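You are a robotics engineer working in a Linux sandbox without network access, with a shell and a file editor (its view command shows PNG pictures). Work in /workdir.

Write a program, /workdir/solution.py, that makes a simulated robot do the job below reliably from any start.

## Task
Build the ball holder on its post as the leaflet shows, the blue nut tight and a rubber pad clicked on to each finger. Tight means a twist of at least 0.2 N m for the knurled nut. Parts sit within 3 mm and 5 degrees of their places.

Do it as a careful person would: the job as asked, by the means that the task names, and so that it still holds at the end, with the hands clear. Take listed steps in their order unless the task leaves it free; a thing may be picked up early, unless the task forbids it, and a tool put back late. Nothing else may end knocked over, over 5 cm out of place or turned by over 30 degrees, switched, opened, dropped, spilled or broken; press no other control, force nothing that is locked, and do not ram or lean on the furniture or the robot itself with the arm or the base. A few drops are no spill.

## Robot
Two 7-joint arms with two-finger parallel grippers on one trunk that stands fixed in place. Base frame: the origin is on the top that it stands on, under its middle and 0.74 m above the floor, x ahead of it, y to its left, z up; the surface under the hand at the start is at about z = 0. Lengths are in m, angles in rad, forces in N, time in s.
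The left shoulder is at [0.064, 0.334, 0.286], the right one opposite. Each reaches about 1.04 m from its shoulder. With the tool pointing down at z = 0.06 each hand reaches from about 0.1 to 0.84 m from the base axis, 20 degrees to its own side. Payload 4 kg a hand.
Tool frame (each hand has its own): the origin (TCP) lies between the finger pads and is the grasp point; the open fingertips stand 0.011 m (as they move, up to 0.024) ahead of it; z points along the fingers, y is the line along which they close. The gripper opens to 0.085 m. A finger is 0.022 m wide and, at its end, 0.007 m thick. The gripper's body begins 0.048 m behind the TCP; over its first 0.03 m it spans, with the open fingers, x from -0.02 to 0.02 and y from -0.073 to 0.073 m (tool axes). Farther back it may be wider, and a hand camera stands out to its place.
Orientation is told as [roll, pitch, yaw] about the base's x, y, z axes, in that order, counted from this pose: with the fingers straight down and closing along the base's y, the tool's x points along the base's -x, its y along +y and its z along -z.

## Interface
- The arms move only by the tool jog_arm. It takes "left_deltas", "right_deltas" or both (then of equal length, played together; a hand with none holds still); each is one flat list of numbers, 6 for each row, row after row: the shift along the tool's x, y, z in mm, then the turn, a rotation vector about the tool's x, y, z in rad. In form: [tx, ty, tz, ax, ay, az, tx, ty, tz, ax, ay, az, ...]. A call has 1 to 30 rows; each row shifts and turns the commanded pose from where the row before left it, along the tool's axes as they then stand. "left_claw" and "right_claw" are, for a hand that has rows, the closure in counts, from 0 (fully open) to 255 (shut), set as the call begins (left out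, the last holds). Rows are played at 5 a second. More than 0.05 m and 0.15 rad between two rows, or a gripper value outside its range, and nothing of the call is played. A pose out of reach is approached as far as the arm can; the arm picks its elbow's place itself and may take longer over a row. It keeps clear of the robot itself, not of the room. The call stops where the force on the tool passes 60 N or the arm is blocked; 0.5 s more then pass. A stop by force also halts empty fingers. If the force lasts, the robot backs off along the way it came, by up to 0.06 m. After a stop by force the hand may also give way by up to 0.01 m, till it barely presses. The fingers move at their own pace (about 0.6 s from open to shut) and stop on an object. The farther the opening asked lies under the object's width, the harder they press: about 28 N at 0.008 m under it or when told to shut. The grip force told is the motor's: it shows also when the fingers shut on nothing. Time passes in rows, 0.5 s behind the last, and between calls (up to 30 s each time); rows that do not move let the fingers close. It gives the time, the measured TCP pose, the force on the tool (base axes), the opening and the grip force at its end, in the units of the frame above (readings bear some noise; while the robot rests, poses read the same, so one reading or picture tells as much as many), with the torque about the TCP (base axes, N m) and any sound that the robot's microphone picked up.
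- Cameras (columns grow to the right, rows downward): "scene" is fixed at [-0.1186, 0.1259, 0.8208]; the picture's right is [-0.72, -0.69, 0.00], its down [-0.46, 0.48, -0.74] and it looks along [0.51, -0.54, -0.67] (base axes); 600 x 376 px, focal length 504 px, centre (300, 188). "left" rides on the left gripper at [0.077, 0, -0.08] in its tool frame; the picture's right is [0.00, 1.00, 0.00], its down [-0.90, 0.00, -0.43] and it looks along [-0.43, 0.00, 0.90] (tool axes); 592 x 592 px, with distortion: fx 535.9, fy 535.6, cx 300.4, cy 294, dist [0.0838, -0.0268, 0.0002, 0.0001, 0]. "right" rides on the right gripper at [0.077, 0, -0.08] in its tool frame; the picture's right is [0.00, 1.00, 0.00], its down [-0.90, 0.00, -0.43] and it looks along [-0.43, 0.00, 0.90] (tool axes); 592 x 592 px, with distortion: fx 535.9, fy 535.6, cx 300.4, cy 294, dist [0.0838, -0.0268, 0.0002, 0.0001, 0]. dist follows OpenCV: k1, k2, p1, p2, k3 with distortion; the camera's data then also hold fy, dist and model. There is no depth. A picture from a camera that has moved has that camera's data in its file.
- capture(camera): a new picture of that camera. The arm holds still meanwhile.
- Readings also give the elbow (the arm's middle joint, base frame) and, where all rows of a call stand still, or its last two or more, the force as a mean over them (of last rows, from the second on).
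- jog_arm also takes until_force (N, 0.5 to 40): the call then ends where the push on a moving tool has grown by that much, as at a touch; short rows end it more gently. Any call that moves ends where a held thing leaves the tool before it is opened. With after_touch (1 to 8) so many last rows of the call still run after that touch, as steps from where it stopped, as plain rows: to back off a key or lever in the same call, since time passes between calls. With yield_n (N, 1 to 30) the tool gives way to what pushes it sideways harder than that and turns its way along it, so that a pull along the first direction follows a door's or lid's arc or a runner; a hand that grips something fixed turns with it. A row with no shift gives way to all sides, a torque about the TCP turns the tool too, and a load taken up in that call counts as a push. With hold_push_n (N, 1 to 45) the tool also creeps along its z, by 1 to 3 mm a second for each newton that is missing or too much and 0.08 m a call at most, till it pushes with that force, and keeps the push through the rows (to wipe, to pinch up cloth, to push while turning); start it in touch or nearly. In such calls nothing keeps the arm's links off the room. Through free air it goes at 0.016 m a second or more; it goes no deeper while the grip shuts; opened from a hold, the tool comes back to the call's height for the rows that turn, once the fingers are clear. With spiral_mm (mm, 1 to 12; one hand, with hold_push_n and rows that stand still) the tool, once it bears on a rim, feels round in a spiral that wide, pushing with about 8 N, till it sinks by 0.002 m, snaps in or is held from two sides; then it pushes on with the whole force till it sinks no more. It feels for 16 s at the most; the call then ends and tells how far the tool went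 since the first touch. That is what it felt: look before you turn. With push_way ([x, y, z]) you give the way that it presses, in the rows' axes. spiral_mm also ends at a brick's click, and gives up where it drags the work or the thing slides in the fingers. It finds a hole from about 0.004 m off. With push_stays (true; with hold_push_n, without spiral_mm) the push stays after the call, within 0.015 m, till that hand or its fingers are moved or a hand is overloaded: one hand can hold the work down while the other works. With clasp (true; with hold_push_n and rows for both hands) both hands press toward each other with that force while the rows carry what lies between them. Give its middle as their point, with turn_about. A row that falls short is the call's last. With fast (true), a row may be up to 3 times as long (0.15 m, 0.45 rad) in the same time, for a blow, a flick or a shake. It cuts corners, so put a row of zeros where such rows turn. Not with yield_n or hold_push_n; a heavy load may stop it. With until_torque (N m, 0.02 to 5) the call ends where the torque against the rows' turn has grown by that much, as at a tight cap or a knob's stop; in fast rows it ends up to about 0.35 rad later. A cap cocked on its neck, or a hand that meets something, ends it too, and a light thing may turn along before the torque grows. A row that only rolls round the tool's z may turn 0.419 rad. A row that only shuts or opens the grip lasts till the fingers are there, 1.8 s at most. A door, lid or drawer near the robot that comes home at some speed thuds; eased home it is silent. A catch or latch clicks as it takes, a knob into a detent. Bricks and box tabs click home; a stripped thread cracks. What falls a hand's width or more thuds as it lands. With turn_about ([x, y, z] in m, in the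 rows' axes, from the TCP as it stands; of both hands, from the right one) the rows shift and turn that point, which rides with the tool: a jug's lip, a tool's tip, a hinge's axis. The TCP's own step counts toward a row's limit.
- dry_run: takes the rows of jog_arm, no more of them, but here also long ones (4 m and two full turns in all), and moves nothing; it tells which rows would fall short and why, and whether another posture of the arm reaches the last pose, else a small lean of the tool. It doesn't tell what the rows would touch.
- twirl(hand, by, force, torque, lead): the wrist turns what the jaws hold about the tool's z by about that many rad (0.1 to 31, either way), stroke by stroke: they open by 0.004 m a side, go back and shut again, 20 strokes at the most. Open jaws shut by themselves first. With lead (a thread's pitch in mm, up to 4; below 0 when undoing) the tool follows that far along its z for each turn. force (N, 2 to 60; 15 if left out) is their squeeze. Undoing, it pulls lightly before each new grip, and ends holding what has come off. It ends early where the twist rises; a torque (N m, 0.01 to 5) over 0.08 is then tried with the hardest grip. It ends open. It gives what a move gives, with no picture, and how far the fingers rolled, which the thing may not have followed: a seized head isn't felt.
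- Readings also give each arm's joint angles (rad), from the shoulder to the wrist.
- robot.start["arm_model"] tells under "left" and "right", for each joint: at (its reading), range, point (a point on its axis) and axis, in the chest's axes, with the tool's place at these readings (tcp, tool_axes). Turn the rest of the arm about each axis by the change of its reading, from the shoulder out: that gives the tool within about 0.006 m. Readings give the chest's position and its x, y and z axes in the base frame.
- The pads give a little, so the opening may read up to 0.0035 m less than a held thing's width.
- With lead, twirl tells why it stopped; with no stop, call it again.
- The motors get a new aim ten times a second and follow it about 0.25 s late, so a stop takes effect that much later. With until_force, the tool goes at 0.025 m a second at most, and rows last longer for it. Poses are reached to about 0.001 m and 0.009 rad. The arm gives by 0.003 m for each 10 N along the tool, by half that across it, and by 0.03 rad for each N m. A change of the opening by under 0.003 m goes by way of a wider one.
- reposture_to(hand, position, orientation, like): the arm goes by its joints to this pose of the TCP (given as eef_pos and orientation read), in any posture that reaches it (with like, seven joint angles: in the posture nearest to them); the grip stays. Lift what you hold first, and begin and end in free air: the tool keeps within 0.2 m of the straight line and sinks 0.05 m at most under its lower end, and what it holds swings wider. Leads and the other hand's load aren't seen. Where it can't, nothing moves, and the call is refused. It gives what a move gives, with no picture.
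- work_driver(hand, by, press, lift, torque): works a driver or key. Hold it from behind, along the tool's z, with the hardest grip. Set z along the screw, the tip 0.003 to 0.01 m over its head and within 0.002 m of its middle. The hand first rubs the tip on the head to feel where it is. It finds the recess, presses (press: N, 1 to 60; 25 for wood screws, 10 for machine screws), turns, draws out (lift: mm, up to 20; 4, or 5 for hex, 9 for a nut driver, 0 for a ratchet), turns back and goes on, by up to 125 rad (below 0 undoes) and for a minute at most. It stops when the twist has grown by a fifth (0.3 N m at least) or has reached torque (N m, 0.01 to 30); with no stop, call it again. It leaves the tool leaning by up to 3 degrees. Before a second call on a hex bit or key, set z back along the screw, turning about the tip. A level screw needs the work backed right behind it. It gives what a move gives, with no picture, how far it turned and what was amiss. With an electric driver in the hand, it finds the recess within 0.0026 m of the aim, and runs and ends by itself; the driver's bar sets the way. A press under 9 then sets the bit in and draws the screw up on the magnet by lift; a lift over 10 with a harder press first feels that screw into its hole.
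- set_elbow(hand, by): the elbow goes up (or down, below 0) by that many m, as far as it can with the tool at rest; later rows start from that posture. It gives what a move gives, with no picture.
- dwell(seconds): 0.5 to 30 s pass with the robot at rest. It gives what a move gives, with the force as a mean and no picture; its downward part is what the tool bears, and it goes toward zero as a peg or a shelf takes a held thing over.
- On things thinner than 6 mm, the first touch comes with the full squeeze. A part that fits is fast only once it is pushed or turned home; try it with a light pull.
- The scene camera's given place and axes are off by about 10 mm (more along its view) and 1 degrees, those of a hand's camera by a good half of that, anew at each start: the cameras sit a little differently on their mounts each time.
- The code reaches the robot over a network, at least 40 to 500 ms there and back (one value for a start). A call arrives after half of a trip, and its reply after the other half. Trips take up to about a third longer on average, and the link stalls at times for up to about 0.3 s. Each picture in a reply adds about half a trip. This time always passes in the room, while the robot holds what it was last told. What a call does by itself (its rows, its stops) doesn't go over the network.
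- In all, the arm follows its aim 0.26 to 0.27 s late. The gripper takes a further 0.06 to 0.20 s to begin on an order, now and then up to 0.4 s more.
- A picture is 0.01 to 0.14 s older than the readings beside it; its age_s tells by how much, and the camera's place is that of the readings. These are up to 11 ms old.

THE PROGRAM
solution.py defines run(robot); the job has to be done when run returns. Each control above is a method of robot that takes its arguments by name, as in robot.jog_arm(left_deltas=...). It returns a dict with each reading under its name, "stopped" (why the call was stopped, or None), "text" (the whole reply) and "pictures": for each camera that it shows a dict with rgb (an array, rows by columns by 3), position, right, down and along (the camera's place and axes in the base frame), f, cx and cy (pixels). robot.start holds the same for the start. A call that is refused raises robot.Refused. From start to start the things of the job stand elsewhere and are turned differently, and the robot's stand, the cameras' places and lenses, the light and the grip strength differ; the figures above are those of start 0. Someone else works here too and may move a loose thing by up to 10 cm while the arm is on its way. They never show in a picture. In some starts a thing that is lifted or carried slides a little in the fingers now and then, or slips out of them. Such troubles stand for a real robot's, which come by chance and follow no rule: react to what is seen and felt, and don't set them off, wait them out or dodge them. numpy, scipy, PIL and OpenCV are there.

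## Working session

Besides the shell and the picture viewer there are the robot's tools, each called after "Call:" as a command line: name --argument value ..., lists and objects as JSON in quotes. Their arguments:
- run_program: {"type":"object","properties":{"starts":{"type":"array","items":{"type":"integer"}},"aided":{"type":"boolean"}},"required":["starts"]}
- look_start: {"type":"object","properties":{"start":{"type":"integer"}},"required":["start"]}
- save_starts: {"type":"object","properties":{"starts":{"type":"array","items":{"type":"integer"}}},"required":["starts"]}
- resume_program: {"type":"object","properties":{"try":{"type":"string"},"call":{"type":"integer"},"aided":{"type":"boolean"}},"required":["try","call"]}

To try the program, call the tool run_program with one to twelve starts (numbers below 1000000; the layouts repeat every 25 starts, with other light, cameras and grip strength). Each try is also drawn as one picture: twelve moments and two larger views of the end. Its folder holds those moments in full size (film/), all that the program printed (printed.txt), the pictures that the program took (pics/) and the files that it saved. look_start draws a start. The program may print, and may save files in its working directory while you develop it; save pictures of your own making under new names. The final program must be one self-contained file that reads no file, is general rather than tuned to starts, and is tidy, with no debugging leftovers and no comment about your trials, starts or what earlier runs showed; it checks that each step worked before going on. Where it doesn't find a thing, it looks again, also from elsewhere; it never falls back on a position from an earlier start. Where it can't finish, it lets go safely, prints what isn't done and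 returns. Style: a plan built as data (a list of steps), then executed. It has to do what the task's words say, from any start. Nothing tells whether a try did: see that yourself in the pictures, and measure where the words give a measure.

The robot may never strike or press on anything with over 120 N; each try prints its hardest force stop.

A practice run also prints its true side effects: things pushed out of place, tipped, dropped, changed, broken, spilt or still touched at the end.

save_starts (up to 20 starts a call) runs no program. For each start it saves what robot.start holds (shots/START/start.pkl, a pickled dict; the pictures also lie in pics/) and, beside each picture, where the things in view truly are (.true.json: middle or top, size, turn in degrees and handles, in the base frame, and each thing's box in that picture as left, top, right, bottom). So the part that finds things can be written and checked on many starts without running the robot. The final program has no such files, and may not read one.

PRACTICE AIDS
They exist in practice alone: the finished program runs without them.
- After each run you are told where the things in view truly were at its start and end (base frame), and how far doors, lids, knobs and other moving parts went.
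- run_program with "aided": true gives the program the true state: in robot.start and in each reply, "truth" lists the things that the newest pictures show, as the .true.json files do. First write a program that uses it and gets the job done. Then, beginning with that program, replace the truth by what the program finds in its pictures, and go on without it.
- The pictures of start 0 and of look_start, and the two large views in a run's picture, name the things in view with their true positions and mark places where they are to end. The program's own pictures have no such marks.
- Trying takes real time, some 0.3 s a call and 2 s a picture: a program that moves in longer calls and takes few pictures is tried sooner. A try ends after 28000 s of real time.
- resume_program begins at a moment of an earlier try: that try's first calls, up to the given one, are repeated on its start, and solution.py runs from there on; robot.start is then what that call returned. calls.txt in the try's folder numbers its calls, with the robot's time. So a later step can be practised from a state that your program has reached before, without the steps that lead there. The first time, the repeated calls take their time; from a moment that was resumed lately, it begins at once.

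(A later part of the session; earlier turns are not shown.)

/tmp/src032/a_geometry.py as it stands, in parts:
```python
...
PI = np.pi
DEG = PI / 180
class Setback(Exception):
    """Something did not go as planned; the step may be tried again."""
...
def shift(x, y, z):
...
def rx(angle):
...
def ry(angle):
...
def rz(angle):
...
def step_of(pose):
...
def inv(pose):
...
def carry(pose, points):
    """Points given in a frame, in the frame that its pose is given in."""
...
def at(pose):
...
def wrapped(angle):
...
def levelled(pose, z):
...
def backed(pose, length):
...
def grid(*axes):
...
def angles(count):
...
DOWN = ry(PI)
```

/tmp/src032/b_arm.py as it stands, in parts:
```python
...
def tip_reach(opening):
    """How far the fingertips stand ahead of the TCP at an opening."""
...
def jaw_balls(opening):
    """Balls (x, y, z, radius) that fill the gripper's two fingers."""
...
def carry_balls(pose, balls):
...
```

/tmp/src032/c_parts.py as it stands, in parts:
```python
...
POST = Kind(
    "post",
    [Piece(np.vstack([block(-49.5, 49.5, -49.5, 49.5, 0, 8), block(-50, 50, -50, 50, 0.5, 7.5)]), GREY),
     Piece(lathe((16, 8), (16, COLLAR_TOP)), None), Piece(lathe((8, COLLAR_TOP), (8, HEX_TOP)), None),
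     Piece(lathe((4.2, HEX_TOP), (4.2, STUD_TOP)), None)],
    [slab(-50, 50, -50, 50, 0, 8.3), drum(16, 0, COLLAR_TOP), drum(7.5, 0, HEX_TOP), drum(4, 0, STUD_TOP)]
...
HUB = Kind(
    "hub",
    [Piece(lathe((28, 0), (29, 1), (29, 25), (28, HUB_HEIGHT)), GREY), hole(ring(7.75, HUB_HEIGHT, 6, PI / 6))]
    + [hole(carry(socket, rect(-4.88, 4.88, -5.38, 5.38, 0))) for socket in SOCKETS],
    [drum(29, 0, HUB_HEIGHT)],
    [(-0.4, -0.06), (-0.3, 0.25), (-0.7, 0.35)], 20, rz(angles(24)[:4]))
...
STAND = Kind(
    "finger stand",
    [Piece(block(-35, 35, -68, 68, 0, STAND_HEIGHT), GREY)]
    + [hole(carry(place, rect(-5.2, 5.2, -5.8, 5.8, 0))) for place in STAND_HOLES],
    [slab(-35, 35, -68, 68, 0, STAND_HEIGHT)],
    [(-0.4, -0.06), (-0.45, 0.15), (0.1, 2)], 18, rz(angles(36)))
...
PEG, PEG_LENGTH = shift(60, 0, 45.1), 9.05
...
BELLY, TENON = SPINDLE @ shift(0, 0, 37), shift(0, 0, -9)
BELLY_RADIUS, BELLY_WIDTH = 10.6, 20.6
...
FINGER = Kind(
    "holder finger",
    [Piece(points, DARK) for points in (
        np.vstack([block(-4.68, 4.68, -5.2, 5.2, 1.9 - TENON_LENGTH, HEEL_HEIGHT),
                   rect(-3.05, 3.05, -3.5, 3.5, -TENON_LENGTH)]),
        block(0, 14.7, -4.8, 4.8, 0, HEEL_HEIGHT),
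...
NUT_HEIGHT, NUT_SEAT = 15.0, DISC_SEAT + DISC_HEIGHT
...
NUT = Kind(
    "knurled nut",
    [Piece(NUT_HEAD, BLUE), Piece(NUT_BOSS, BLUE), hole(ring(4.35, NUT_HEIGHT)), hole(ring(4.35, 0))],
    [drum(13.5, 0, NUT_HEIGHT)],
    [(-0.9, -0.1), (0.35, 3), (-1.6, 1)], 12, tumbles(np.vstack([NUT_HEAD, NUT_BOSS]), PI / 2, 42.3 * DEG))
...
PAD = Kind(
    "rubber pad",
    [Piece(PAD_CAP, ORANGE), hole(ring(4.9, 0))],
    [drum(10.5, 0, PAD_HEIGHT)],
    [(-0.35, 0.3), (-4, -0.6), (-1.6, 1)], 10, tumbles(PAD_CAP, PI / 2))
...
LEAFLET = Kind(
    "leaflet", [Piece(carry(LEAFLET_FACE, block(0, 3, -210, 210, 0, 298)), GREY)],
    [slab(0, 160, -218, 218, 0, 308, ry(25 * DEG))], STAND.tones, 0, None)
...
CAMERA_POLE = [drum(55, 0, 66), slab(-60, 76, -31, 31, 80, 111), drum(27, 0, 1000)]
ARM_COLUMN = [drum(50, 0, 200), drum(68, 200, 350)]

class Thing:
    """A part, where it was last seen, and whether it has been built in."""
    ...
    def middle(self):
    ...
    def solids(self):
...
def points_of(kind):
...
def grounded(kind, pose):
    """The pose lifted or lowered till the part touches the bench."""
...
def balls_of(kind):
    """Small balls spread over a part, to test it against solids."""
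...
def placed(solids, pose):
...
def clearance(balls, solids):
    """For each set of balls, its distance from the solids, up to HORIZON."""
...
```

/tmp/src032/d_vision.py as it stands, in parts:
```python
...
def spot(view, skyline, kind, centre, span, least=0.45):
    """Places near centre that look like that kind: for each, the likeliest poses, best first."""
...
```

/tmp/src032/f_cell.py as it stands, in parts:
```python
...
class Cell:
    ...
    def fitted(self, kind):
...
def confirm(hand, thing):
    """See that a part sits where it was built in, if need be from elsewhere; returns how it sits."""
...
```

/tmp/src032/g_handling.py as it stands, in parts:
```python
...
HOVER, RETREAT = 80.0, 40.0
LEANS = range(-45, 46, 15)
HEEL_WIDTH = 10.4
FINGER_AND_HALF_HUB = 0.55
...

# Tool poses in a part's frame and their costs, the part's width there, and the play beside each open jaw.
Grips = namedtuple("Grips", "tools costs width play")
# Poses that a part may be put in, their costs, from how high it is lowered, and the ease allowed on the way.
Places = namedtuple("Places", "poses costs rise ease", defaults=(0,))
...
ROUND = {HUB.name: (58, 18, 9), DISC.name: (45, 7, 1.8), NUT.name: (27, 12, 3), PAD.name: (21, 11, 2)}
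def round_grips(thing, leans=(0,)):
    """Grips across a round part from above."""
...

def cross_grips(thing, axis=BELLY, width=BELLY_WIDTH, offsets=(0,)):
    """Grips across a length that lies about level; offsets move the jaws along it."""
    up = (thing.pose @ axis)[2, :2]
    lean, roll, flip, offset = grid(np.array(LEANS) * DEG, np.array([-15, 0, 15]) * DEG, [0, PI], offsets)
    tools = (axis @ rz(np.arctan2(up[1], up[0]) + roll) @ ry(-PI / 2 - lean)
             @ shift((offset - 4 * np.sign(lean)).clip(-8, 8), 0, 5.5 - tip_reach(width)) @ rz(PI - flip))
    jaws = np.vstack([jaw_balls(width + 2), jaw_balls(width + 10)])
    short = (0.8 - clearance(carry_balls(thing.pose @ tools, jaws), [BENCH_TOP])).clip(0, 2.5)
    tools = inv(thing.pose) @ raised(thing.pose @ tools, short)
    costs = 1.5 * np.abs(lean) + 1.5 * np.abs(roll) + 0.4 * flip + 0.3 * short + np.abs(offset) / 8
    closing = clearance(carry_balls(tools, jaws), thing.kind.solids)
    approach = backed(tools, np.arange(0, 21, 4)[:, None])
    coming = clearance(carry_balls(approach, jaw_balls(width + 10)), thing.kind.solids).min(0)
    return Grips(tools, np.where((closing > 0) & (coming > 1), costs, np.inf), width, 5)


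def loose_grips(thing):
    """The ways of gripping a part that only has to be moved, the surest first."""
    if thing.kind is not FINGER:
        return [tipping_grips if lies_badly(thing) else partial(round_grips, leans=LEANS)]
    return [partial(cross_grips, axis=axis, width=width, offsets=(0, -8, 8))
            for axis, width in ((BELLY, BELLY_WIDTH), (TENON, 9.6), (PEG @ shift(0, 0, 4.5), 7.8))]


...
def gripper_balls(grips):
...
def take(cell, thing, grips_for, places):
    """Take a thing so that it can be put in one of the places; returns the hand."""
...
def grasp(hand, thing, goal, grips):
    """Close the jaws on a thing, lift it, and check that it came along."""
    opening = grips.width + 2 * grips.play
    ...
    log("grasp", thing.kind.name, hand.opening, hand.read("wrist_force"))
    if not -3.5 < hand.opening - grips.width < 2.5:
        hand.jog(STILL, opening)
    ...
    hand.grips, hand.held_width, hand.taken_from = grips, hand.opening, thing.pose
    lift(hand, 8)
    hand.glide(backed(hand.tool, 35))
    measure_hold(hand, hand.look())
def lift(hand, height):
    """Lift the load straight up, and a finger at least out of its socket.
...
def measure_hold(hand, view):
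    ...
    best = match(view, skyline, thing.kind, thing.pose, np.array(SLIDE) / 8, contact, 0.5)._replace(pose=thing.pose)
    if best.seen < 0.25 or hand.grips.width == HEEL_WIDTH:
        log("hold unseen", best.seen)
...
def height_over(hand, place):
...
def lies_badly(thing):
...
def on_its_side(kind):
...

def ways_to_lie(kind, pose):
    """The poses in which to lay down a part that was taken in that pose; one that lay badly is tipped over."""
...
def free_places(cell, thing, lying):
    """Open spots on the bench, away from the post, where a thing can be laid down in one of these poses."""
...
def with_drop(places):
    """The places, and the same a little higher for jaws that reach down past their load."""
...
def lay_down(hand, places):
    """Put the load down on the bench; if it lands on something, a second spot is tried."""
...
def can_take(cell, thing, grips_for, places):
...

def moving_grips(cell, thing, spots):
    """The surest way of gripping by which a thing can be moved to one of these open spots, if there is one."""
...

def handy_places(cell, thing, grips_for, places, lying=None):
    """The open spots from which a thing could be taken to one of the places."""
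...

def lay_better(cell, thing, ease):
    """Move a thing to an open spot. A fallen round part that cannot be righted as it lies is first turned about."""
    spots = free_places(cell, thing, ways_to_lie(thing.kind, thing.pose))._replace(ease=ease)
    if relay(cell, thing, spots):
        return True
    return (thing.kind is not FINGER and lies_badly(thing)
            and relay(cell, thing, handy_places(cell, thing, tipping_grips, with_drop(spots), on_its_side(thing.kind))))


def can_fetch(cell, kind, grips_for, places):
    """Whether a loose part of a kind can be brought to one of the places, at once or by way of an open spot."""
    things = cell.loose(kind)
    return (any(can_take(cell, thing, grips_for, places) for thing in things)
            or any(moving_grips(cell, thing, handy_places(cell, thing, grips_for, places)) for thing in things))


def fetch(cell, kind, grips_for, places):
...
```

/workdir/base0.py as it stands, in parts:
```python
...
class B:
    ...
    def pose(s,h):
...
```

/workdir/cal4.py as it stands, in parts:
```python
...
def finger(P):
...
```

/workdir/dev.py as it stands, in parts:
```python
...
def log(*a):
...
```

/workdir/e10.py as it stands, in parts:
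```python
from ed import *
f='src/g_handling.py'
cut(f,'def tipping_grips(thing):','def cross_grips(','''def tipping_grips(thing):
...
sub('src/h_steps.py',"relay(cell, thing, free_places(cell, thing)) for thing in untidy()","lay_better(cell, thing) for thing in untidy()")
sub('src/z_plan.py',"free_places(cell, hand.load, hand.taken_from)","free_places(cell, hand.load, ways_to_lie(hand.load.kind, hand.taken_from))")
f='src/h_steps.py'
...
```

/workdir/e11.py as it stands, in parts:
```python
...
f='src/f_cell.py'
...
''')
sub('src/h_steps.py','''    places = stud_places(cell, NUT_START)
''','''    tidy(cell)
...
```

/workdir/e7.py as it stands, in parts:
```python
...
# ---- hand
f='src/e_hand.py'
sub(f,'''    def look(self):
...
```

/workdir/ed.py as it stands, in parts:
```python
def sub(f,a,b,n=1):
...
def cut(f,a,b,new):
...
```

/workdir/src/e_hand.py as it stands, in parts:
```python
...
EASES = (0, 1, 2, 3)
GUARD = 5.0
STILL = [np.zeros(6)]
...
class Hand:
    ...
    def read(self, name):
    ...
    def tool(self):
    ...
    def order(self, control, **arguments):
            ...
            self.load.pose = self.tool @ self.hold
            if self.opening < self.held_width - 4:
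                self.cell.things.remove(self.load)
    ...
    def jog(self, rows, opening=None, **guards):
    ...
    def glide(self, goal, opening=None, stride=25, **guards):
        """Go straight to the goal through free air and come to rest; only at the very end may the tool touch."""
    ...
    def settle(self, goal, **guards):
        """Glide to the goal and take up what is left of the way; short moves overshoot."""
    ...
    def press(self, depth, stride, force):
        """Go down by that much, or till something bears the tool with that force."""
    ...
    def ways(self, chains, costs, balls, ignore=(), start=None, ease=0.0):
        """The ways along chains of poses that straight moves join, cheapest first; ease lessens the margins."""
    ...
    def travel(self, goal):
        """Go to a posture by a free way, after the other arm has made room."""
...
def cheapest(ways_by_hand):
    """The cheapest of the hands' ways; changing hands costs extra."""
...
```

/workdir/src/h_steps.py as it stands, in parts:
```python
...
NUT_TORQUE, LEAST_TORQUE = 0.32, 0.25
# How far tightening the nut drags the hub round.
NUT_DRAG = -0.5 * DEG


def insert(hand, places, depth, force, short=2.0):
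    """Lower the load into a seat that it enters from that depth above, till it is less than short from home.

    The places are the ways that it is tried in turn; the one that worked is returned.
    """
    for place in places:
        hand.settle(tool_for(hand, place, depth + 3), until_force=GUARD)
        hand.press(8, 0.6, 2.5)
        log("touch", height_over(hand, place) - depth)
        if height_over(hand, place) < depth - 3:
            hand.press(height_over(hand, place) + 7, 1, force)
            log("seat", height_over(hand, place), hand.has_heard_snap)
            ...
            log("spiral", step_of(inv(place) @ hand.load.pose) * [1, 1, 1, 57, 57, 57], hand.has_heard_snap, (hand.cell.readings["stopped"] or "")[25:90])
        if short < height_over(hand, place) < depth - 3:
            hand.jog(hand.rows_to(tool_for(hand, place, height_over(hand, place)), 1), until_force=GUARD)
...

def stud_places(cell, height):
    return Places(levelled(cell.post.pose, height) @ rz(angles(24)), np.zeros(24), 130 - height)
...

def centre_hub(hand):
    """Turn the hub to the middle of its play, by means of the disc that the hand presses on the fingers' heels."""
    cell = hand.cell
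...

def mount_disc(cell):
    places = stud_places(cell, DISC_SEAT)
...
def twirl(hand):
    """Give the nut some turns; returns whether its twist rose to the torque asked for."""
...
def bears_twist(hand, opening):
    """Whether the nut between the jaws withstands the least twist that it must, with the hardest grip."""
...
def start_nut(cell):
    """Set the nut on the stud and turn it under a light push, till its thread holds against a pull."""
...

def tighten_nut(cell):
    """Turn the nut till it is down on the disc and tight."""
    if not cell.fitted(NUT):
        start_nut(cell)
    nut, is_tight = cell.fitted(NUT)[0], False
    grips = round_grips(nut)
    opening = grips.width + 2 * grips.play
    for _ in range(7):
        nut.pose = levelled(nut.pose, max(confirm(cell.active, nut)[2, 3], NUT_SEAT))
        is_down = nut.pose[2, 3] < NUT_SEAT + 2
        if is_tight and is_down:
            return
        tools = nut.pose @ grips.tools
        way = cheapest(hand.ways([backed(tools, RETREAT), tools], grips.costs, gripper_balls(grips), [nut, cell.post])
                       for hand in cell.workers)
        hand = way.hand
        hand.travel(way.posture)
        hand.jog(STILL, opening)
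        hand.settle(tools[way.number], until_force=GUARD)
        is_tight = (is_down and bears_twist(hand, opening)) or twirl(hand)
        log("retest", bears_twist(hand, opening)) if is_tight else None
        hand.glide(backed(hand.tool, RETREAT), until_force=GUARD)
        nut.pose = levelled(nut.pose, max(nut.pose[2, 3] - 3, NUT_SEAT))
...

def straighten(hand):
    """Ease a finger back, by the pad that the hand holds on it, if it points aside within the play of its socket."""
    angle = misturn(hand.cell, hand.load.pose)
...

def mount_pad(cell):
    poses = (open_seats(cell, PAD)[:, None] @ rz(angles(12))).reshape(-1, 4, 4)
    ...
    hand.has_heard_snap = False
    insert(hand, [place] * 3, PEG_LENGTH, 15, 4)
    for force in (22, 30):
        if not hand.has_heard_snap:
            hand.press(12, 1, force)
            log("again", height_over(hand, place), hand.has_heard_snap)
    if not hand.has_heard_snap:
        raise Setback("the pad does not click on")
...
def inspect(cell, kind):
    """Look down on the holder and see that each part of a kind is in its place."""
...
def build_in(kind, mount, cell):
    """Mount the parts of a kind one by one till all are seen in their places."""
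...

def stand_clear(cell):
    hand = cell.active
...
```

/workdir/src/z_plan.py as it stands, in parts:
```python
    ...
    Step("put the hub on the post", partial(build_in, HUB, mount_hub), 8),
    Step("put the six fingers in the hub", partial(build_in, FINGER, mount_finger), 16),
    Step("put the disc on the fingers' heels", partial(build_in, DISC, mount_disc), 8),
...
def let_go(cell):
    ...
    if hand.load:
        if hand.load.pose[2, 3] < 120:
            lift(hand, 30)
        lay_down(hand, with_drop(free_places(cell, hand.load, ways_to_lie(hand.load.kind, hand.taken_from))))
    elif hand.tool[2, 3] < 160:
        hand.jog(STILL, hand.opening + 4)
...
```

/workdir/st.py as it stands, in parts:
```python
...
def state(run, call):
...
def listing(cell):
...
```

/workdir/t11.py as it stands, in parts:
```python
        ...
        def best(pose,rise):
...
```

```bash
cd /workdir && cat ed.py; sed -n 165,206p src/c_parts.py; cat lib.py | sed -n 1,26p; grep -n "def grounded" -A6 src/*.py | cut -c1-160; grep -n "def clearance" -A22 src/*.py | cut -c1-160 | head -40
```

```text
def sub(f,a,b,n=1):
    f='/workdir/'+f
    s=open(f).read(); assert s.count(a)==n,(f,a,s.count(a)); open(f,'w').write(s.replace(a,b))
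def cut(f,a,b,new):
    f='/workdir/'+f
    s=open(f).read(); i=s.index(a); j=s.index(b,i) if b else len(s); open(f,'w').write(s[:i]+new+s[j:])


def grounded(kind, pose):
    """The pose lifted or lowered till the part touches the bench."""
    return raised(pose, -carry(pose, points_of(kind))[:, 2].min())


def balls_of(kind):
    """Small balls spread over a part, to test it against solids."""
    points = np.vstack([piece.points[::1 if len(piece.points) < 20 else 5] for piece in kind.pieces])
    return np.c_[points, np.zeros(len(points))]


def placed(solids, pose):
    return [solid._replace(pose=pose @ solid.pose) for solid in solids]


HORIZON = 40.0


def clearance(balls, solids):
    """For each set of balls, its distance from the solids, up to HORIZON."""
    flat = balls.reshape(-1, 4)
    centres, radii = flat[:, :3], flat[:, 3]
    under = centres[:, 2] - radii
    least = np.full(len(flat), HORIZON)
    low, high = (centres - radii[:, None]).min(0) - HORIZON, (centres + radii[:, None]).max(0) + HORIZON
    for pose, half, radius in solids:
        extent = np.abs(pose[:3, :3]) @ (half + [radius, radius, 0])
        if (at(pose) + extent < low).any() or (at(pose) - extent > high).any():
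            continue
        near = np.flatnonzero(under < pose[2, 3] + extent[2] + HORIZON)
        x, y, z = (np.abs((centres[near] - at(pose)) @ pose[:3, :3]) - half).T
        side = np.hypot(np.maximum(x, 0), np.maximum(y, 0)) + np.minimum(np.maximum(x, y), 0) - radius
        gap = np.hypot(np.maximum(side, 0), np.maximum(z, 0)) + np.minimum(np.maximum(side, z), 0)
        least[near] = np.minimum(least[near], gap - radii[near])
    return least.reshape(balls.shape[:-1]).min(-1)


def ball_clearance(balls, others):
    gaps = cdist(balls.reshape(-1, 4)[:, :3], others[:, :3]) - others[:, 3]
    return (gaps.min(1).reshape(balls.shape[:-1]) - balls[..., 3]).min(-1)
import glob,pickle,json,time,sys,os
def log(*a): pass
def err(*a): pass
def snapshot(*a): pass
DEV={}
for _f in sorted(glob.glob('/workdir/src/[a-z]_*.py')): exec(compile(open(_f).read(),_f,'exec'))
from mont import mont
np.set_printoptions(precision=2,suppress=True,linewidth=170)
def bgr(v,g=0.7): return (255*(v.rgb[...,::-1]/255.)**g).astype(np.uint8)
def over(v,items,s=1,crop=None,im=None):
    im=bgr(v) if im is None else im; Q=[]
    for kind,pose in items:
        sa=inv(v.pose)@pose; p,n,_=outline(v,kind,sa); Q.append(v.pixels(carry(sa,p)))
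    Q=np.vstack(Q) if Q else np.zeros((0,2)); o=np.zeros(2,int)
    if crop is not None and len(Q):
        o=np.clip(Q.min(0)-crop,0,560).astype(int); e=np.clip(Q.max(0)+crop,30,600).astype(int); im=im[o[1]:e[1],o[0]:e[0]]
        if s>20: s=s/max(im.shape[:2])
    im=cv2.resize(im,None,fx=s,fy=s,interpolation=cv2.INTER_CUBIC)
    for q in Q:
        x,y=np.round((q-o+0.5)*s-0.5).astype(int)
        if 0<=x<im.shape[1] and 0<=y<im.shape[0]: im[y:y+1+(s>2),x:x+1+(s>2)]=(0,0,255)
    return im
def toolpose(r,h):
    T=shift(*(1000*np.array(r[h+'_eef_pos']))); T[:3,:3]=Rotation.from_euler('xyz',r[h+'_orientation']).as_matrix(); return T@DOWN
def load_views(run):
    out=[]
src/c_parts.py:167:def grounded(kind, pose):
src/c_parts.py-168-    """The pose lifted or lowered till the part touches the bench."""
src/c_parts.py-169-    return raised(pose, -carry(pose, points_of(kind))[:, 2].min())
src/c_parts.py-170-
src/c_parts.py-171-
src/c_parts.py-172-def balls_of(kind):
src/c_parts.py-173-    """Small balls spread over a part, to test it against solids."""
src/c_parts.py:185:def clearance(balls, solids):
src/c_parts.py-186-    """For each set of balls, its distance from the solids, up to HORIZON."""
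src/c_parts.py-187-    flat = balls.reshape(-1, 4)
src/c_parts.py-188-    centres, radii = flat[:, :3], flat[:, 3]
src/c_parts.py-189-    under = centres[:, 2] - radii
src/c_parts.py-190-    least = np.full(len(flat), HORIZON)
src/c_parts.py-191-    low, high = (centres - radii[:, None]).min(0) - HORIZON, (centres + radii[:, None]).max(0) + HORIZON
src/c_parts.py-192-    for pose, half, radius in solids:
src/c_parts.py-193-        extent = np.abs(pose[:3, :3]) @ (half + [radius, radius, 0])
src/c_parts.py-194-        if (at(pose) + extent < low).any() or (at(pose) - extent > high).any():
src/c_parts.py-195-            continue
src/c_parts.py-196-        near = np.flatnonzero(under < pose[2, 3] + extent[2] + HORIZON)
src/c_parts.py-197-        x, y, z = (np.abs((centres[near] - at(pose)) @ pose[:3, :3]) - half).T
src/c_parts.py-198-        side = np.hypot(np.maximum(x, 0), np.maximum(y, 0)) + np.minimum(np.maximum(x, y), 0) - radius
src/c_parts.py-199-        gap = np.hypot(np.maximum(side, 0), np.maximum(z, 0)) + np.minimum(np.maximum(side, z), 0)
src/c_parts.py-200-        least[near] = np.minimum(least[near], gap - radii[near])
src/c_parts.py-201-    return least.reshape(balls.shape[:-1]).min(-1)
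src/c_parts.py-202-
src/c_parts.py-203-
src/c_parts.py-204-def ball_clearance(balls, others):
src/c_parts.py-205-    gaps = cdist(balls.reshape(-1, 4)[:, :3], others[:, :3]) - others[:, 3]
src/c_parts.py-206-    return (gaps.min(1).reshape(balls.shape[:-1]) - balls[..., 3]).min(-1)
```

```bash
cd /workdir && cat > t57.py <<'E'
from st import *
def flat_grips(thing, leans=(45,58,70,-45)):
    width, _, lowest = ROUND[thing.kind.name]
    lean, yaw = grid(np.array(leans) * DEG, angles(24))
    floor = thing.pose[2, 3] - grounded(thing.kind, thing.pose)[2, 3]
    corners = shift(*thing.middle[:2], floor + lowest) @ rz(yaw) @ shift(-4 * np.sign(lean), 0, 0)
    tools = corners @ ry(lean) @ DOWN @ shift(11 * np.sign(lean), 0, -tip_reach(width))
    return Grips(inv(thing.pose) @ tools, np.abs(lean), width, 6)
def has(cell,t,gf,ease):
    g=gf(t); tools=t.pose@g.tools
    return any(next(h.ways([backed(tools,HOVER),tools],g.costs,gripper_balls(g),[t],ease=ease),None) for h in cell.workers)
if __name__=='__main__':
  rng=np.random.default_rng(0)
  for run,call in (('033_start103',714),('033_start121',650),('033_start100',None)):
    if call is None: call=sorted(int(f.split('_')[-1][:-4]) for f in glob.glob(f'runs/{run}/state_*'))[-4]
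    cell=state(run,call); cell.things=[t for t in cell.things if t.is_fitted or t.kind is STAND]
    post=at(cell.post.pose); print(run,post.round(),len(cell.fitted(PAD)),[h.side for h in cell.workers])
    for name,gen in (('r<60',lambda:(post[:2],rng.uniform(27,60))),('r<90',lambda:(post[:2],rng.uniform(60,90))),('r<130',lambda:(post[:2],rng.uniform(90,130))),('column',lambda:(np.array([60,-330]),rng.uniform(56.5,90)))):
        res=[];t0=time.time()
        while len(res)<16:
            c,r=gen(); a=rng.uniform(-PI,PI)*(0.5 if name=='column' else 1); x,y=c+r*np.array([np.cos(a),np.sin(a)])
            k=rng.choice([0,0,1,2,2,2]); lie=rz(rng.uniform(0,7))@PAD.rests[k]
            onplate=max(abs(x-post[0]),abs(y-post[1]))<50
            t=Thing(PAD,shift(x,y,8*onplate)@lie)
            if name!='column' and clearance(np.r_[t.middle,9.5][None],cell.solids())<0: continue
            cell.things.append(t)
            old=loose_grips(t)[0]
            res.append([has(cell,t,old,3),has(cell,t,flat_grips,0),has(cell,t,flat_grips,3)])
            cell.things.remove(t)
        res=np.array(res); print('  ',name,'old',res[:,0].mean(),'flat0',res[:,1].mean(),'flat3',res[:,2].mean(),'either',(res[:,0]|res[:,2]).mean(),round(time.time()-t0))
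E
timeout 550 python t57.py
```

```text
033_start103 [315.  20.   0.] 5 ['right', 'left']
   r<60 old 0.25 flat0 0.6875 flat3 0.9375 either 0.9375 5
   r<90 old 0.75 flat0 1.0 flat3 1.0 either 1.0 4
   r<130 old 0.875 flat0 1.0 flat3 1.0 either 1.0 3
   column old 0.5625 flat0 0.6875 flat3 0.875 either 0.875 4
033_start121 [215.  20.   0.] 5 ['right', 'left']
   r<60 old 0.25 flat0 0.4375 flat3 0.8125 either 0.875 6
   r<90 old 0.375 flat0 0.625 flat3 0.75 either 0.75 6
   r<130 old 0.6875 flat0 0.875 flat3 1.0 either 1.0 4
   column old 0.5625 flat0 0.6875 flat3 0.8125 either 0.8125 4
033_start100 [ 315. -480.    0.] 5 ['right']
   r<60 old 0.4375 flat0 0.75 flat3 1.0 either 1.0 4
   r<90 old 0.5 flat0 1.0 flat3 1.0 either 1.0 3
   r<130 old 0.9375 flat0 1.0 flat3 1.0 either 1.0 4
   column old 0.375 flat0 0.625 flat3 0.75 either 0.75 5
```

```bash
cd /workdir && cat > t58.py <<'E'
from t57 import *
for run,call in (('033_start121',650),('033_start100',None)):
    if call is None: call=sorted(int(f.split('_')[-1][:-4]) for f in glob.glob(f'runs/{run}/state_*'))[-4]
    cell=state(run,call); cell.things=[t for t in cell.things if t.is_fitted or t.kind is STAND]
    for leans in ((45,58,70,-45),(30,38,45,52,58,64,70,-30,-38,-45,-52)):
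      print(run,leans)
      for r in (56.5,62,75):
        out=''
        for a in range(-120,121,20):
            t=Thing(PAD,shift(60+r*np.cos(a*DEG),-330+r*np.sin(a*DEG),0)); cell.things.append(t)
            e=next((e for e in EASES if has(cell,t,partial(flat_grips,leans=leans),e)),'-'); out+=f' {e}'
            cell.things.remove(t)
        print('  r',r,out)
E
timeout 550 python t58.py
```

```text
033_start121 (45, 58, 70, -45)
  r 56.5  - - - - - - - - - - - - -
  r 62  - - - - - 0 0 - - - - - -
  r 75  - - 3 0 0 0 0 0 0 0 0 1 -
033_start121 (30, 38, 45, 52, 58, 64, 70, -30, -38, -45, -52)
  r 56.5  - - - - - - - - - - - - -
  r 62  - - - - - 0 0 2 2 - - - -
  r 75  - - 2 0 0 0 0 0 0 0 0 0 -
033_start100 (45, 58, 70, -45)
  r 56.5  - - - - - - - - - - - - -
  r 62  0 0 0 2 - - 2 1 1 3 - - -
  r 75  0 0 0 0 0 0 0 0 0 0 0 1 3
033_start100 (30, 38, 45, 52, 58, 64, 70, -30, -38, -45, -52)
  r 56.5  - - - - - - - - - - - - -
  r 62  0 0 0 2 - - 2 1 1 3 - - -
  r 75  0 0 0 0 0 0 0 0 0 0 0 0 3
```

```bash
cd /workdir && sed -i 's/ARM_COLUMN = \[drum(50, 0, 200), drum(68, 200, 350)\]/ARM_COLUMN = [drum(47, 0, 40), drum(50, 40, 200), drum(68, 200, 350)]/' src/c_parts.py && python - <<'E'
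import re
s=open('t57.py').read()
s=s.replace("def flat_grips(thing, leans=(45,58,70,-45)):","def flat_grips(thing, leans=(45,58,70,-45), pasts=(4,0)):").replace("lean, yaw = grid(np.array(leans) * DEG, angles(24))","lean, yaw, past = grid(np.array(leans) * DEG, angles(24), pasts)").replace("shift(-4 * np.sign(lean), 0, 0)","shift(-past * np.sign(lean), 0, 0)")
open('t57.py','w').write(s)
s=open('t58.py').read()
s=s.replace("for leans in ((45,58,70,-45),(30,38,45,52,58,64,70,-30,-38,-45,-52)):","for leans,pasts in (((45,58,70,-45),(4,0)),((45,58,70,-45),(4,0,-4)),((35,45,58,64,70,-35,-45,-52),(4,0,-4))):").replace("leans=leans)","leans=leans,pasts=pasts)").replace("print(run,leans)","print(run,leans,pasts)").replace("(56.5,62,75)","(56.8,62)").replace("cell.things=[t for","[setattr(h,'column',placed(ARM_COLUMN, shift(*h.arm.shoulder[:2], 0))) for h in cell.hands]; cell.things=[t for")
open('t58.py','w').write(s)
E
timeout 550 python t58.py; python - <<'E'
from st import *
cell=state('033_start121',650); listing(cell); print([ (h.side,at(h.arm.tool(h.rest)).round()) for h in cell.hands])
E
```

```text
033_start121 (45, 58, 70, -45) (4, 0)
  r 56.8  - - - - 3 0 0 2 2 - - - -
  r 62  - - - - 0 0 0 0 0 0 1 - -
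033_start121 (45, 58, 70, -45) (4, 0, -4)
  r 56.8  - - - - 0 0 0 0 0 1 2 - -
  r 62  - - - 1 0 0 0 0 0 0 0 2 -
033_start121 (35, 45, 58, 64, 70, -35, -45, -52) (4, 0, -4)
  r 56.8  - - - - 0 0 0 0 0 1 2 - -
  r 62  - - - 1 0 0 0 0 0 0 0 2 -
033_start100 (45, 58, 70, -45) (4, 0)
  r 56.8  0 0 0 0 - - 3 0 0 1 2 - -
  r 62  0 0 0 0 2 3 0 0 0 0 0 - -
033_start100 (45, 58, 70, -45) (4, 0, -4)
  r 56.8  0 0 0 0 3 3 0 0 0 0 0 - -
  r 62  0 0 0 0 0 1 0 0 0 0 0 2 -
033_start100 (35, 45, 58, 64, 70, -35, -45, -52) (4, 0, -4)
  r 56.8  0 0 0 0 3 3 0 0 0 0 0 - -
  r 62  0 0 0 0 0 0 0 0 0 0 0 2 -
  post           [215.  20.   4.] yaw    0 tilt   0 F 0
  leaflet        [460.  -3.   0.] yaw    0 tilt   0 F 0
  finger stand   [289. 235.   9.] yaw    0 tilt   0  0
  clamp disc     [215.  20.  71.] yaw  -30 tilt   0 F 0
  rubber pad     [214. 100. 112.] yaw    0 tilt   0 F 0
  hub            [215.  20.  44.] yaw  -30 tilt   0 F 0
  holder finger  [216. -43.  86.] yaw  -89 tilt   1 F 2
  rubber pad     [286.  61. 112.] yaw    0 tilt   0 F 0
  rubber pad     [286. -20. 112.] yaw    0 tilt   0 F 0
  rubber pad     [216. -62. 111.] yaw    0 tilt   0 F 1
  finger stand   [ 307. -219.    9.] yaw    2 tilt   0  0
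  knurled nut    [215.  20.  82.] yaw  143 tilt   0 F 0
  rubber pad     [ 140. -231.    5.] yaw    7 tilt   0  0
  rubber pad     [145. -22. 110.] yaw    0 tilt   0 F 0
  holder finger  [161. -12.  85.] yaw -150 tilt   1 F 1
  holder finger  [270. -11.  87.] yaw  -30 tilt   1 F 0
  holder finger  [214.  83.  86.] yaw   91 tilt   1 F 1
  holder finger  [269.  52.  86.] yaw   31 tilt   1 F 0
  holder finger  [160.  51.  85.] yaw  151 tilt   0 F 1
[('right', array([ 360., -424.,  400.])), ('left', array([360., 436., 400.]))]
```

```bash
cd /workdir && cat > t59.py <<'E'
from t57 import *
import lib
def wide(gf,leans):
    def f(t):
        old=lib.LEANS; lib.LEANS=leans
        try: return gf(t)
        finally: lib.LEANS=old
    return f
def blunt(thing, leans=(0,25,45,58,70,-25,-45)):
    out=[]
    lean,yaw=grid(np.array(leans)*DEG,angles(24)); s=np.sign(lean)
    T=[];C=[]
    for centre,r in ((BELLY,10.4),(PEG@shift(0,0,-6),8.4)):
        c=at(thing.pose@centre); bite=5.0
        e=np.minimum((r-2-bite*np.cos(lean))/np.maximum(np.abs(np.sin(lean)),0.01),11)
        T.append(shift(*c)@rz(yaw)@ry(lean)@DOWN@shift(s*(11-np.maximum(e,4)),0,bite-tip_reach(21)))
    tools=inv(thing.pose)@np.vstack(T)
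    approach=backed(tools,np.arange(0,41,4)[:,None])
    coming=clearance(carry_balls(approach,jaw_balls(21+16)),FINGER.solids).min(0)
    return Grips(tools,np.where(coming>1,0,np.inf),21,8)
def sample_finger(cell,rng,c,r0,r1,half=1):
    post=at(cell.post.pose)
    while True:
        r=rng.uniform(r0,r1); a=rng.uniform(-PI,PI)*half; x,y=c+r*np.array([np.cos(a),np.sin(a)])
        lie=rz(rng.uniform(0,7))@ways_to_lie(FINGER,rx(rng.choice([-1,1])*PI/2))[0]; lie=shift(*-at(lie@BELLY)[:2],0)@lie
        for z in (0,8):
            t=Thing(FINGER,shift(x,y,z)@grounded(FINGER,lie))
            if clearance(carry_balls(t.pose,balls_of(FINGER)),cell.solids()+cell.hands[0].column)>-0.8 and (z==0 or max(abs(x-post[0]),abs(y-post[1]))<55): return t
if __name__=='__main__':
  rng=np.random.default_rng(0)
  for run in ('033_start103','033_start121','033_start100'):
    call=sorted(int(f.split('_')[-1][:-4]) for f in glob.glob(f'runs/{run}/state_*'))[-4]
    cell=state(run,call); cell.things=[t for t in cell.things if t.kind in (POST,HUB,LEAFLET,STAND)]+cell.fitted(FINGER)[:4]
    [setattr(h,'column',placed(ARM_COLUMN, shift(*h.arm.shoulder[:2], 0))) for h in cell.hands]
    post=at(cell.post.pose); print(run,post.round())
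    for name,args in (('r<60',(post[:2],27,60)),('r<90',(post[:2],60,90)),('r<130',(post[:2],90,130)),('column',(np.array([60,-330]),57,95,0.5))):
        res=[];t0=time.time()
        while len(res)<14:
            t=sample_finger(cell,rng,*args); cell.things.append(t)
            res.append([any(has(cell,t,g,3) for g in loose_grips(t)),any(has(cell,t,wide(g,(-70,-58,58,70)),3) for g in loose_grips(t)),has(cell,t,blunt,3),has(cell,t,blunt,0)])
            cell.things.remove(t)
        res=np.array(res); print('  ',name,'old %.2f +leans %.2f +blunt %.2f (blunt0 %.2f) all %.2f'%(res[:,0].mean(),(res[:,0]|res[:,1]).mean(),(res[:,0]|res[:,2]).mean(),res[:,3].mean(),res.any(1).mean()),round(time.time()-t0))
E
timeout 570 python t59.py
```

```text
033_start103 [315.  20.   0.]
   r<60 old 0.86 +leans 0.86 +blunt 1.00 (blunt0 0.71) all 1.00 13
   r<90 old 1.00 +leans 1.00 +blunt 1.00 (blunt0 0.86) all 1.00 9
   r<130 old 1.00 +leans 1.00 +blunt 1.00 (blunt0 1.00) all 1.00 8
   column old 0.93 +leans 1.00 +blunt 1.00 (blunt0 1.00) all 1.00 8
033_start121 [215.  20.   0.]
   r<60 old 0.79 +leans 0.93 +blunt 0.93 (blunt0 0.36) all 0.93 13
   r<90 old 1.00 +leans 1.00 +blunt 1.00 (blunt0 0.64) all 1.00 9
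   r<130 old 1.00 +leans 1.00 +blunt 1.00 (blunt0 0.93) all 1.00 7
   column old 0.79 +leans 0.79 +blunt 1.00 (blunt0 0.71) all 1.00 8
033_start100 [ 315. -480.    0.]
   r<60 old 0.57 +leans 0.79 +blunt 0.79 (blunt0 0.50) all 0.86 8
   r<90 old 0.93 +leans 0.93 +blunt 1.00 (blunt0 1.00) all 1.00 9
   r<130 old 1.00 +leans 1.00 +blunt 1.00 (blunt0 0.93) all 1.00 7
   column old 0.86 +leans 0.93 +blunt 0.86 (blunt0 0.71) all 0.93 8
```

```bash
cd /workdir && rm -rf /tmp/src033 && cp -r src /tmp/src033 && python - <<'E'
from ed import *
G='src/g_handling.py'; H='src/h_steps.py'; Z='src/z_plan.py'; E='src/e_hand.py'
sub(G,'''LEANS = range(-45, 46, 15)
''','''LEANS, FLAT_LEANS = range(-45, 46, 15), (-70, -58, 58, 70)
''')
sub(G,'''# Tool poses in a part's frame and their costs, the part's width there, and the play beside each open jaw.
Grips = namedtuple("Grips", "tools costs width play")''','''# Tool poses in a part's frame and their costs, the part's width there, the play beside each open jaw,
# and how much narrower the part may get if it turns between the jaws.
Grips = namedtuple("Grips", "tools costs width play slop", defaults=(0,))''')
sub(G,'''def cross_grips(thing, axis=BELLY, width=BELLY_WIDTH, offsets=(0,)):''','''def low_grips(thing):
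    """Grips that come in low from any side, for a round part under the holder or at the foot of an arm."""
    width, height, lowest = ROUND[thing.kind.name]
    points = carry(thing.pose, points_of(thing.kind))
    centre = shift(*(points.min(0) + points.max(0))[:2] / 2, points[:, 2].min() + height)
    lean, yaw, bite = grid(np.array([45, 58, 70, -45]) * DEG, angles(24), [7, 3])
    edge = (height - lowest - bite * np.cos(lean)) / np.abs(np.sin(lean))
    tools = centre @ rz(yaw) @ ry(lean) @ DOWN @ shift(np.sign(lean) * (11 - edge), 0, bite - tip_reach(width))
    costs = np.where(edge > 4, np.abs(lean) + 2 * (bite < 5), np.inf)
    return Grips(inv(thing.pose) @ tools, costs, width, 6, width / 3 * lies_badly(thing))


def cross_grips(thing, axis=BELLY, width=BELLY_WIDTH, offsets=(0,), leans=LEANS):''')
sub(G,"grid(np.array(LEANS) * DEG, np.array([-15, 0, 15]) * DEG, [0, PI], offsets)","grid(np.array(leans) * DEG, np.array([-15, 0, 15]) * DEG, [0, PI], offsets)")
sub(G,'''        return [tipping_grips if lies_badly(thing) else partial(round_grips, leans=LEANS)]
    return [partial(cross_grips, axis=axis, width=width, offsets=(0, -8, 8))
''','''        return [tipping_grips] if lies_badly(thing) else [partial(round_grips, leans=LEANS), low_grips]
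    return [partial(cross_grips, axis=axis, width=width, offsets=(0, -8, 8), leans=leans)
            for leans in (LEANS, FLAT_LEANS)
''')
sub(G,"if not -3.5 < hand.opening - grips.width < 2.5:","if not -3.5 - grips.slop < hand.opening - grips.width < 2.5:")
sub(G,"    lift(hand, 8)\n","    lift(hand, 8 if thing.kind is FINGER else 3)\n")
sub(G,"if best.seen < 0.25 or hand.grips.width == HEEL_WIDTH:","if best.seen < 0.25 or hand.grips.width == HEEL_WIDTH or hand.grips.slop:")
sub(G,'''def ways_to_lie(kind, pose):''','''def as_it_lies(kind, pose):
    return grounded(kind, shift(*-at(pose)) @ pose)[None]


def ways_to_lie(kind, pose):''')
cut(G,"def moving_grips","def handy_places",'''def moving_grips(cell, thing, spots, choices=()):
    """The surest way of gripping by which a thing can be moved to one of these open spots, if there is one."""
    return next((grips_for for grips_for in choices or loose_grips(thing)
                 if can_take(cell, thing, grips_for, with_drop(spots))), None)


def relay(cell, thing, spots, choices=()):
    """Move a thing to one of these open spots; returns whether there was a way."""
    grips_for = moving_grips(cell, thing, spots, choices)
    if grips_for:
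        lay_down(take(cell, thing, grips_for, with_drop(spots)), with_drop(spots))
    return bool(grips_for)


''')
cut(G,"def lay_better","def can_fetch",'''def lay_better(cell, thing, ease):
    """Move a thing to an open spot.

    A fallen round part that cannot be righted as it lies is first turned about, or at least brought out.
    """
    spots = free_places(cell, thing, ways_to_lie(thing.kind, thing.pose))._replace(ease=ease)
    if relay(cell, thing, spots):
        return True
    if thing.kind is FINGER or not lies_badly(thing):
        return False
    unturned = free_places(cell, thing, as_it_lies(thing.kind, thing.pose))._replace(ease=ease)
    return (relay(cell, thing, handy_places(cell, thing, tipping_grips, with_drop(spots), on_its_side(thing.kind)))
            or relay(cell, thing, unturned, [low_grips]))


''')
sub(E,"if self.opening < self.held_width - 4:","if self.opening < self.held_width - 4 - self.grips.slop:")
sub(Z,'''        if hand.load.pose[2, 3] < 120:
            lift(hand, 30)
        lay_down(hand, with_drop(free_places(cell, hand.load, ways_to_lie(hand.load.kind, hand.taken_from))))
''','''        if 30 < hand.load.pose[2, 3] < 120:
            lift(hand, 30)
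        lying = (as_it_lies if hand.grips.slop else ways_to_lie)(hand.load.kind, hand.taken_from)
        lay_down(hand, with_drop(free_places(cell, hand.load, lying)))
''')
# --- steps
sub(H,'''# How far tightening the nut drags the hub round.
NUT_DRAG = -0.5 * DEG
''','''# How far round the post a finger's peg swings within the play of its socket.
PEG_PLAY = 2.5 * DEG
''')
sub(H,"def insert(hand, places, depth, force, short=2.0):","def insert(hand, places, depth, force, short=2.0, rim=3.0):")
sub(H,'''    The places are the ways that it is tried in turn; the one that worked is returned.
''','''    A load that sinks by less than rim bears on the seat's edge. The places are the ways that it is tried in turn;
    the one that worked is returned.
''')
sub(H,"hand.press(8, 0.6, 2.5)","hand.press(rim + 5, 0.6, 2.5)")
sub(H,"if height_over(hand, place) < depth - 3:\n            hand.press","if height_over(hand, place) < depth - rim:\n            hand.press")
sub(H,"if short < height_over(hand, place) < depth - 3:","if short < height_over(hand, place) < depth - rim:")
cut(H,"def stud_places","def mount_disc",'''def reach_for(cell, tools, grips, ignore):
    """Bring a hand's open jaws to the best of these tool poses; returns the hand and the pose."""
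    way = cheapest(hand.ways([backed(tools, RETREAT), tools], np.resize(grips.costs, len(tools)), gripper_balls(grips),
                             ignore) for hand in cell.workers)
    way.hand.travel(way.posture)
    way.hand.jog(STILL, grips.width + 2 * grips.play)
    way.hand.settle(tools[way.number], until_force=GUARD)
    return way.hand, tools[way.number]


def round_post(cell, angle):
    return cell.post.pose @ rz(angle) @ inv(cell.post.pose)


def centre_hub(cell):
    """Turn the hub to the middle of its play on the post: the jaws nudge a peg past its place, and back on to it."""
    fingers = cell.fitted(FINGER)
    pegs = np.array([finger.pose @ PEG for finger in fingers])
    x, y, _ = at(inv(cell.post.pose) @ pegs).T
    angle = -np.mean(wrapped(6 * np.arctan2(y, x) - PI)) / 6
    log("centre", angle / DEG)
    if abs(angle) > 1.2 * DEG:
        grips = Grips(shift(0, 0, 2.5) @ rz(angles(2)) @ DOWN @ shift(0, 0, -tip_reach(8)), np.zeros(2), 8, 11)
        tools = round_post(cell, angle) @ (pegs[:, None] @ grips.tools).reshape(-1, 4, 4)
        hand, tool = reach_for(cell, tools, grips, fingers)
        for past in (np.copysign(PEG_PLAY, angle), 0):
            hand.settle(round_post(cell, past) @ tool, until_force=GUARD)
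            hand.jog(STILL, 0)
            log("nudge", step_of(inv(round_post(cell, past) @ tool) @ hand.tool)[:3], hand.opening, hand.read("wrist_force"))
            hand.jog(STILL, grips.width + 2 * grips.play)
        hand.glide(backed(hand.tool, RETREAT), until_force=GUARD)
        for thing in fingers + cell.fitted(HUB):
            thing.pose = round_post(cell, angle) @ thing.pose


def stud_places(cell, height):
    return Places(levelled(cell.post.pose, height) @ rz(angles(24)), np.zeros(24), 130 - height)


''')
sub(H,"    centre_hub(hand)\n","")
cut(H,"def tighten_nut","def mount_pad",'''def tighten_nut(cell):
    """Turn the nut till it is down on the disc and tight.

    Where the jaws slip before the least twist, the wrist's own stop at the full torque counts, if it comes twice.
    """
    if not cell.fitted(NUT):
        start_nut(cell)
    nut, is_tight, stops = cell.fitted(NUT)[0], False, 0
    grips = round_grips(nut)
    for _ in range(8):
        nut.pose = levelled(nut.pose, max(confirm(cell.active, nut)[2, 3], NUT_SEAT))
        if is_tight and nut.pose[2, 3] < NUT_SEAT + 2:
            return
        hand, _ = reach_for(cell, nut.pose @ grips.tools, grips, [nut, cell.post])
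        stops += twirl(hand)
        is_tight = bears_twist(hand, grips.width + 2 * grips.play) or stops > 1
        hand.glide(backed(hand.tool, RETREAT), until_force=GUARD)
        nut.pose = levelled(nut.pose, max(nut.pose[2, 3] - 3, NUT_SEAT))
    raise Setback("the nut does not come tight on the disc")


''')
sub(H,'''    insert(hand, [place] * 3, PEG_LENGTH, 15, 4)
    for force in (22, 30):
        if not hand.has_heard_snap:
            hand.press(12, 1, force)
            log("again", height_over(hand, place), hand.has_heard_snap)
''','''    insert(hand, [place] * 3, PEG_LENGTH, 15, 3, 5)
    if not hand.has_heard_snap:
        hand.press(10, 1, 25)
        log("harder", height_over(hand, place), hand.has_heard_snap)
''')
sub(H,"    straighten(hand)\n","")
sub(H,'''def stand_clear(cell):''','''def build_in_fingers(cell):
    build_in(FINGER, mount_finger, cell)
    with suppress(Setback):
        centre_hub(cell)
    inspect(cell, FINGER)


def stand_clear(cell):''')
sub(Z,'partial(build_in, FINGER, mount_finger), 16)','build_in_fingers, 16)')
E
grep -n "def grid" -A4 src/a_geometry.py; grep -n "def shift" -A8 src/a_geometry.py; cat x6.py; cat dev.py | head -70; cat build.py
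```

```text
117:def grid(*axes):
118-    return [a.ravel() for a in np.meshgrid(*axes, indexing="ij")]
119-
120-
121-def angles(count):
34:def shift(x, y, z):
35-    x, y, z = np.broadcast_arrays(x, y, z)
36-    pose = np.tile(np.eye(4), x.shape + (1, 1))
37-    pose[..., 0, 3], pose[..., 1, 3], pose[..., 2, 3] = x, y, z
38-    return pose
39-
40-
41-def turn(axis, angle):
42-    i, j = (axis + 1) % 3, (axis + 2) % 3
_plug_in = plug_in
FAULTS = dict(n=0, rng=np.random.default_rng())
def plug_in(hand, places):
    rng = FAULTS['rng']
    if FAULTS['n'] < 2 + len(hand.cell.fitted(FINGER)) and rng.random() < 0.75:
        FAULTS['n'] += 1
        place = places.poses[bring_over(hand, places)]
        goal = place @ shift(rng.uniform(-14, 2), rng.uniform(-9, 9), 0)
        hand.glide(tool_for(hand, goal, TENON_LENGTH + rng.uniform(5, 25)), until_force=GUARD)
        hand.cell.things.remove(hand.load); hand.load = None
        hand.jog(3 * STILL, hand.held_width + 9)
        log('INJECT', len(hand.cell.fitted(FINGER)))
        raise Dropped('injected')
    _plug_in(hand, places)
PLAN = PLAN[:5] + [PLAN[5]._replace(tries=30)]


# ---- dev only
import os, time, pickle, traceback
np.set_printoptions(precision=2, suppress=True, linewidth=200)
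DEV = dict(calls=0, clock=0, views=[], last=None, t0=time.time())
def _fmt(a):
    if isinstance(a, (float, np.floating)): return '%.2f' % a
    if isinstance(a, (tuple, list)): return '(' + ', '.join(map(_fmt, a)) + ')'
    return str(a)
def log(*a):
    with open('log.txt', 'a') as f: f.write('[%d %.0f] ' % (DEV['calls'], DEV['clock']) + ' '.join(map(_fmt, a)) + '\n')
def record(hand, view):
    r = DEV['last']; p = {k: v for k, v in r['pictures'][hand.side].items() if k != 'rgb'}
    with open('views.pkl', 'ab') as f:
        pickle.dump(dict(call=DEV['calls'], side=hand.side, pic=p, tool=hand.tool, mount=hand.mount, opening=hand.opening, mat=hand.mat,
                         truth=r.get('truth'), hold=hand.hold if hand.load else None, load=hand.load.kind.name if hand.load else None,
                         things=[(t.kind.name, t.pose, t.is_fitted) for t in hand.cell.things]), f)
def err(thing):
    t = DEV.get('truth') or []; t = t['things'] if isinstance(t, dict) else t
    pose = thing.pose; name = thing.kind.name
    c = carry(pose, [[31.85, 0, 17.5] if thing.kind is FINGER else [0, 0, points_of(thing.kind)[:, 2].max() / 2]])[0]
    t = [x for x in t if name in x['name'] and 'centre' in x]
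    if not t: return 'E-'
    T = min(t, key=lambda x: norm(np.array(x['centre']) * 1000 - c))
    return 'E%s' % np.round(np.r_[c - np.array(T['centre']) * 1000, wrapped(yaw_of(pose) - T['yaw'] * DEG) / DEG if thing.kind in (FINGER, HUB) else 0, tilt_of(pose) / DEG - T['tilt']], 1)
def snapshot(cell, name):
    for_hand = lambda h: dict(mount=h.mount, rest=h.rest, mat=h.mat, load=h.load and cell.things.index(h.load), hold=h.hold, held_width=h.held_width, grips=getattr(h, 'grips', None) and tuple(h.grips))
    state = dict(things=[dict(t.__dict__, kind=t.kind.name) for t in cell.things], hands=[for_hand(h) for h in cell.hands],
                 active=cell.hands.index(cell.active), workers=[cell.hands.index(h) for h in cell.workers], calls=DEV['calls'], name=name,
                 readings={k: v for k, v in cell.readings.items() if k != 'pictures'})
    pickle.dump(state, open('state_%d.pkl' % DEV['calls'], 'wb')); log('== snapshot', name)
def restore(robot, path):
    state = pickle.load(open(path, 'rb')); own = robot.start
    robot.start = pickle.load(open('/workdir/shots/0/start.pkl', 'rb')); cell = Cell(robot)
    cell.readings = own if 'left_eef_pos' in own else state['readings']
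    for d in state['things']:
        t = Thing(None, None); t.__dict__.update(d); t.kind = KINDS.get(d['kind'], LEAFLET); cell.things.append(t)
    for h, d in zip(cell.hands, state['hands']):
        h.__dict__.update(d); h.load = None if d['load'] is None else cell.things[d['load']]
        if d.get('grips'): h.grips = Grips(*d['grips'])
    cell.active = cell.hands[state['active']]; cell.workers = [cell.hands[i] for i in state['workers']]; DEV['calls'] = state['calls']
    return cell, state['name']
class Proxy:
    def __init__(s, r): s._r = r; s.start = r.start; s.Refused = r.Refused
    def __getattr__(s, name):
        f = getattr(s._r, name)
        def call(**k):
            DEV['calls'] += 1
            try: r = f(**k)
            except s.Refused as e:
                q = DEV['last'] and DEV['last'].get(k.get('hand', 'left') + '_joint angles')
                log('REFUSED', name, k.get('hand'), np.array(k.get('like', 0)), 'from', q, e); DEV['calls'] -= 1; raise
            DEV['last'] = r; DEV['truth'] = r.get('truth') or DEV.get('truth'); DEV['clock'] = r.get('clock', DEV['clock'])
            with open('trace.txt', 'a') as o:
                h = k.get('hand') or k.get('camera') or ('left' if 'left_deltas' in k else 'right')
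                kk = {a: (np.reshape(b, (-1, 6)).sum(0).round(2).tolist() + [len(b) // 6] if a.endswith('deltas') else np.round(b, 3).tolist() if isinstance(b, list) else b) for a, b in k.items() if a not in ('like', 'hand')}
                o.write('[%d %.1f] %s %s' % (DEV['calls'], DEV['clock'], name, kk))
                if h + '_eef_pos' in r:
                    o.write(' -> %s w%.1f F%s M%s' % (np.array(r[h + '_eef_pos']) * 1000, r[h + '_width'] * 1000, r.get(h + '_mean force', r[h + '_wrist_force']), r[h + '_moment']))
                    if 'like' in k: o.write(' dq%.2f' % np.abs(np.array(k['like']) - r[h + '_joint angles']).max())
                    o.write(' ' + ' | '.join(l for l in r['text'].split('\n') if l and not l.startswith(('left_', 'right_', 'chest', 'clock', 'truth')))[:400])
                o.write('\n')
            return r
        return call
_run = run
def run(robot):
    c0 = time.process_time()
    try: _run(Proxy(robot))
    except Exception:
"""build.py dev [extra.py] | final"""
import glob,sys,re
s=''.join(open(f).read() for f in sorted(glob.glob('/workdir/src/*.py')))
if sys.argv[1]=='dev':
    for f in sys.argv[2:]: s+='\n\n'+open(f).read()
    s+=open('/workdir/dev.py').read()
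else:
    s=''.join(l for l in s.splitlines(True) if not(l.strip().startswith('log(') or l.rstrip().endswith('# dev')))
compile(s,'solution.py','exec'); open('/workdir/solution.py','w').write(s); print(len(s.splitlines()),'lines')
```

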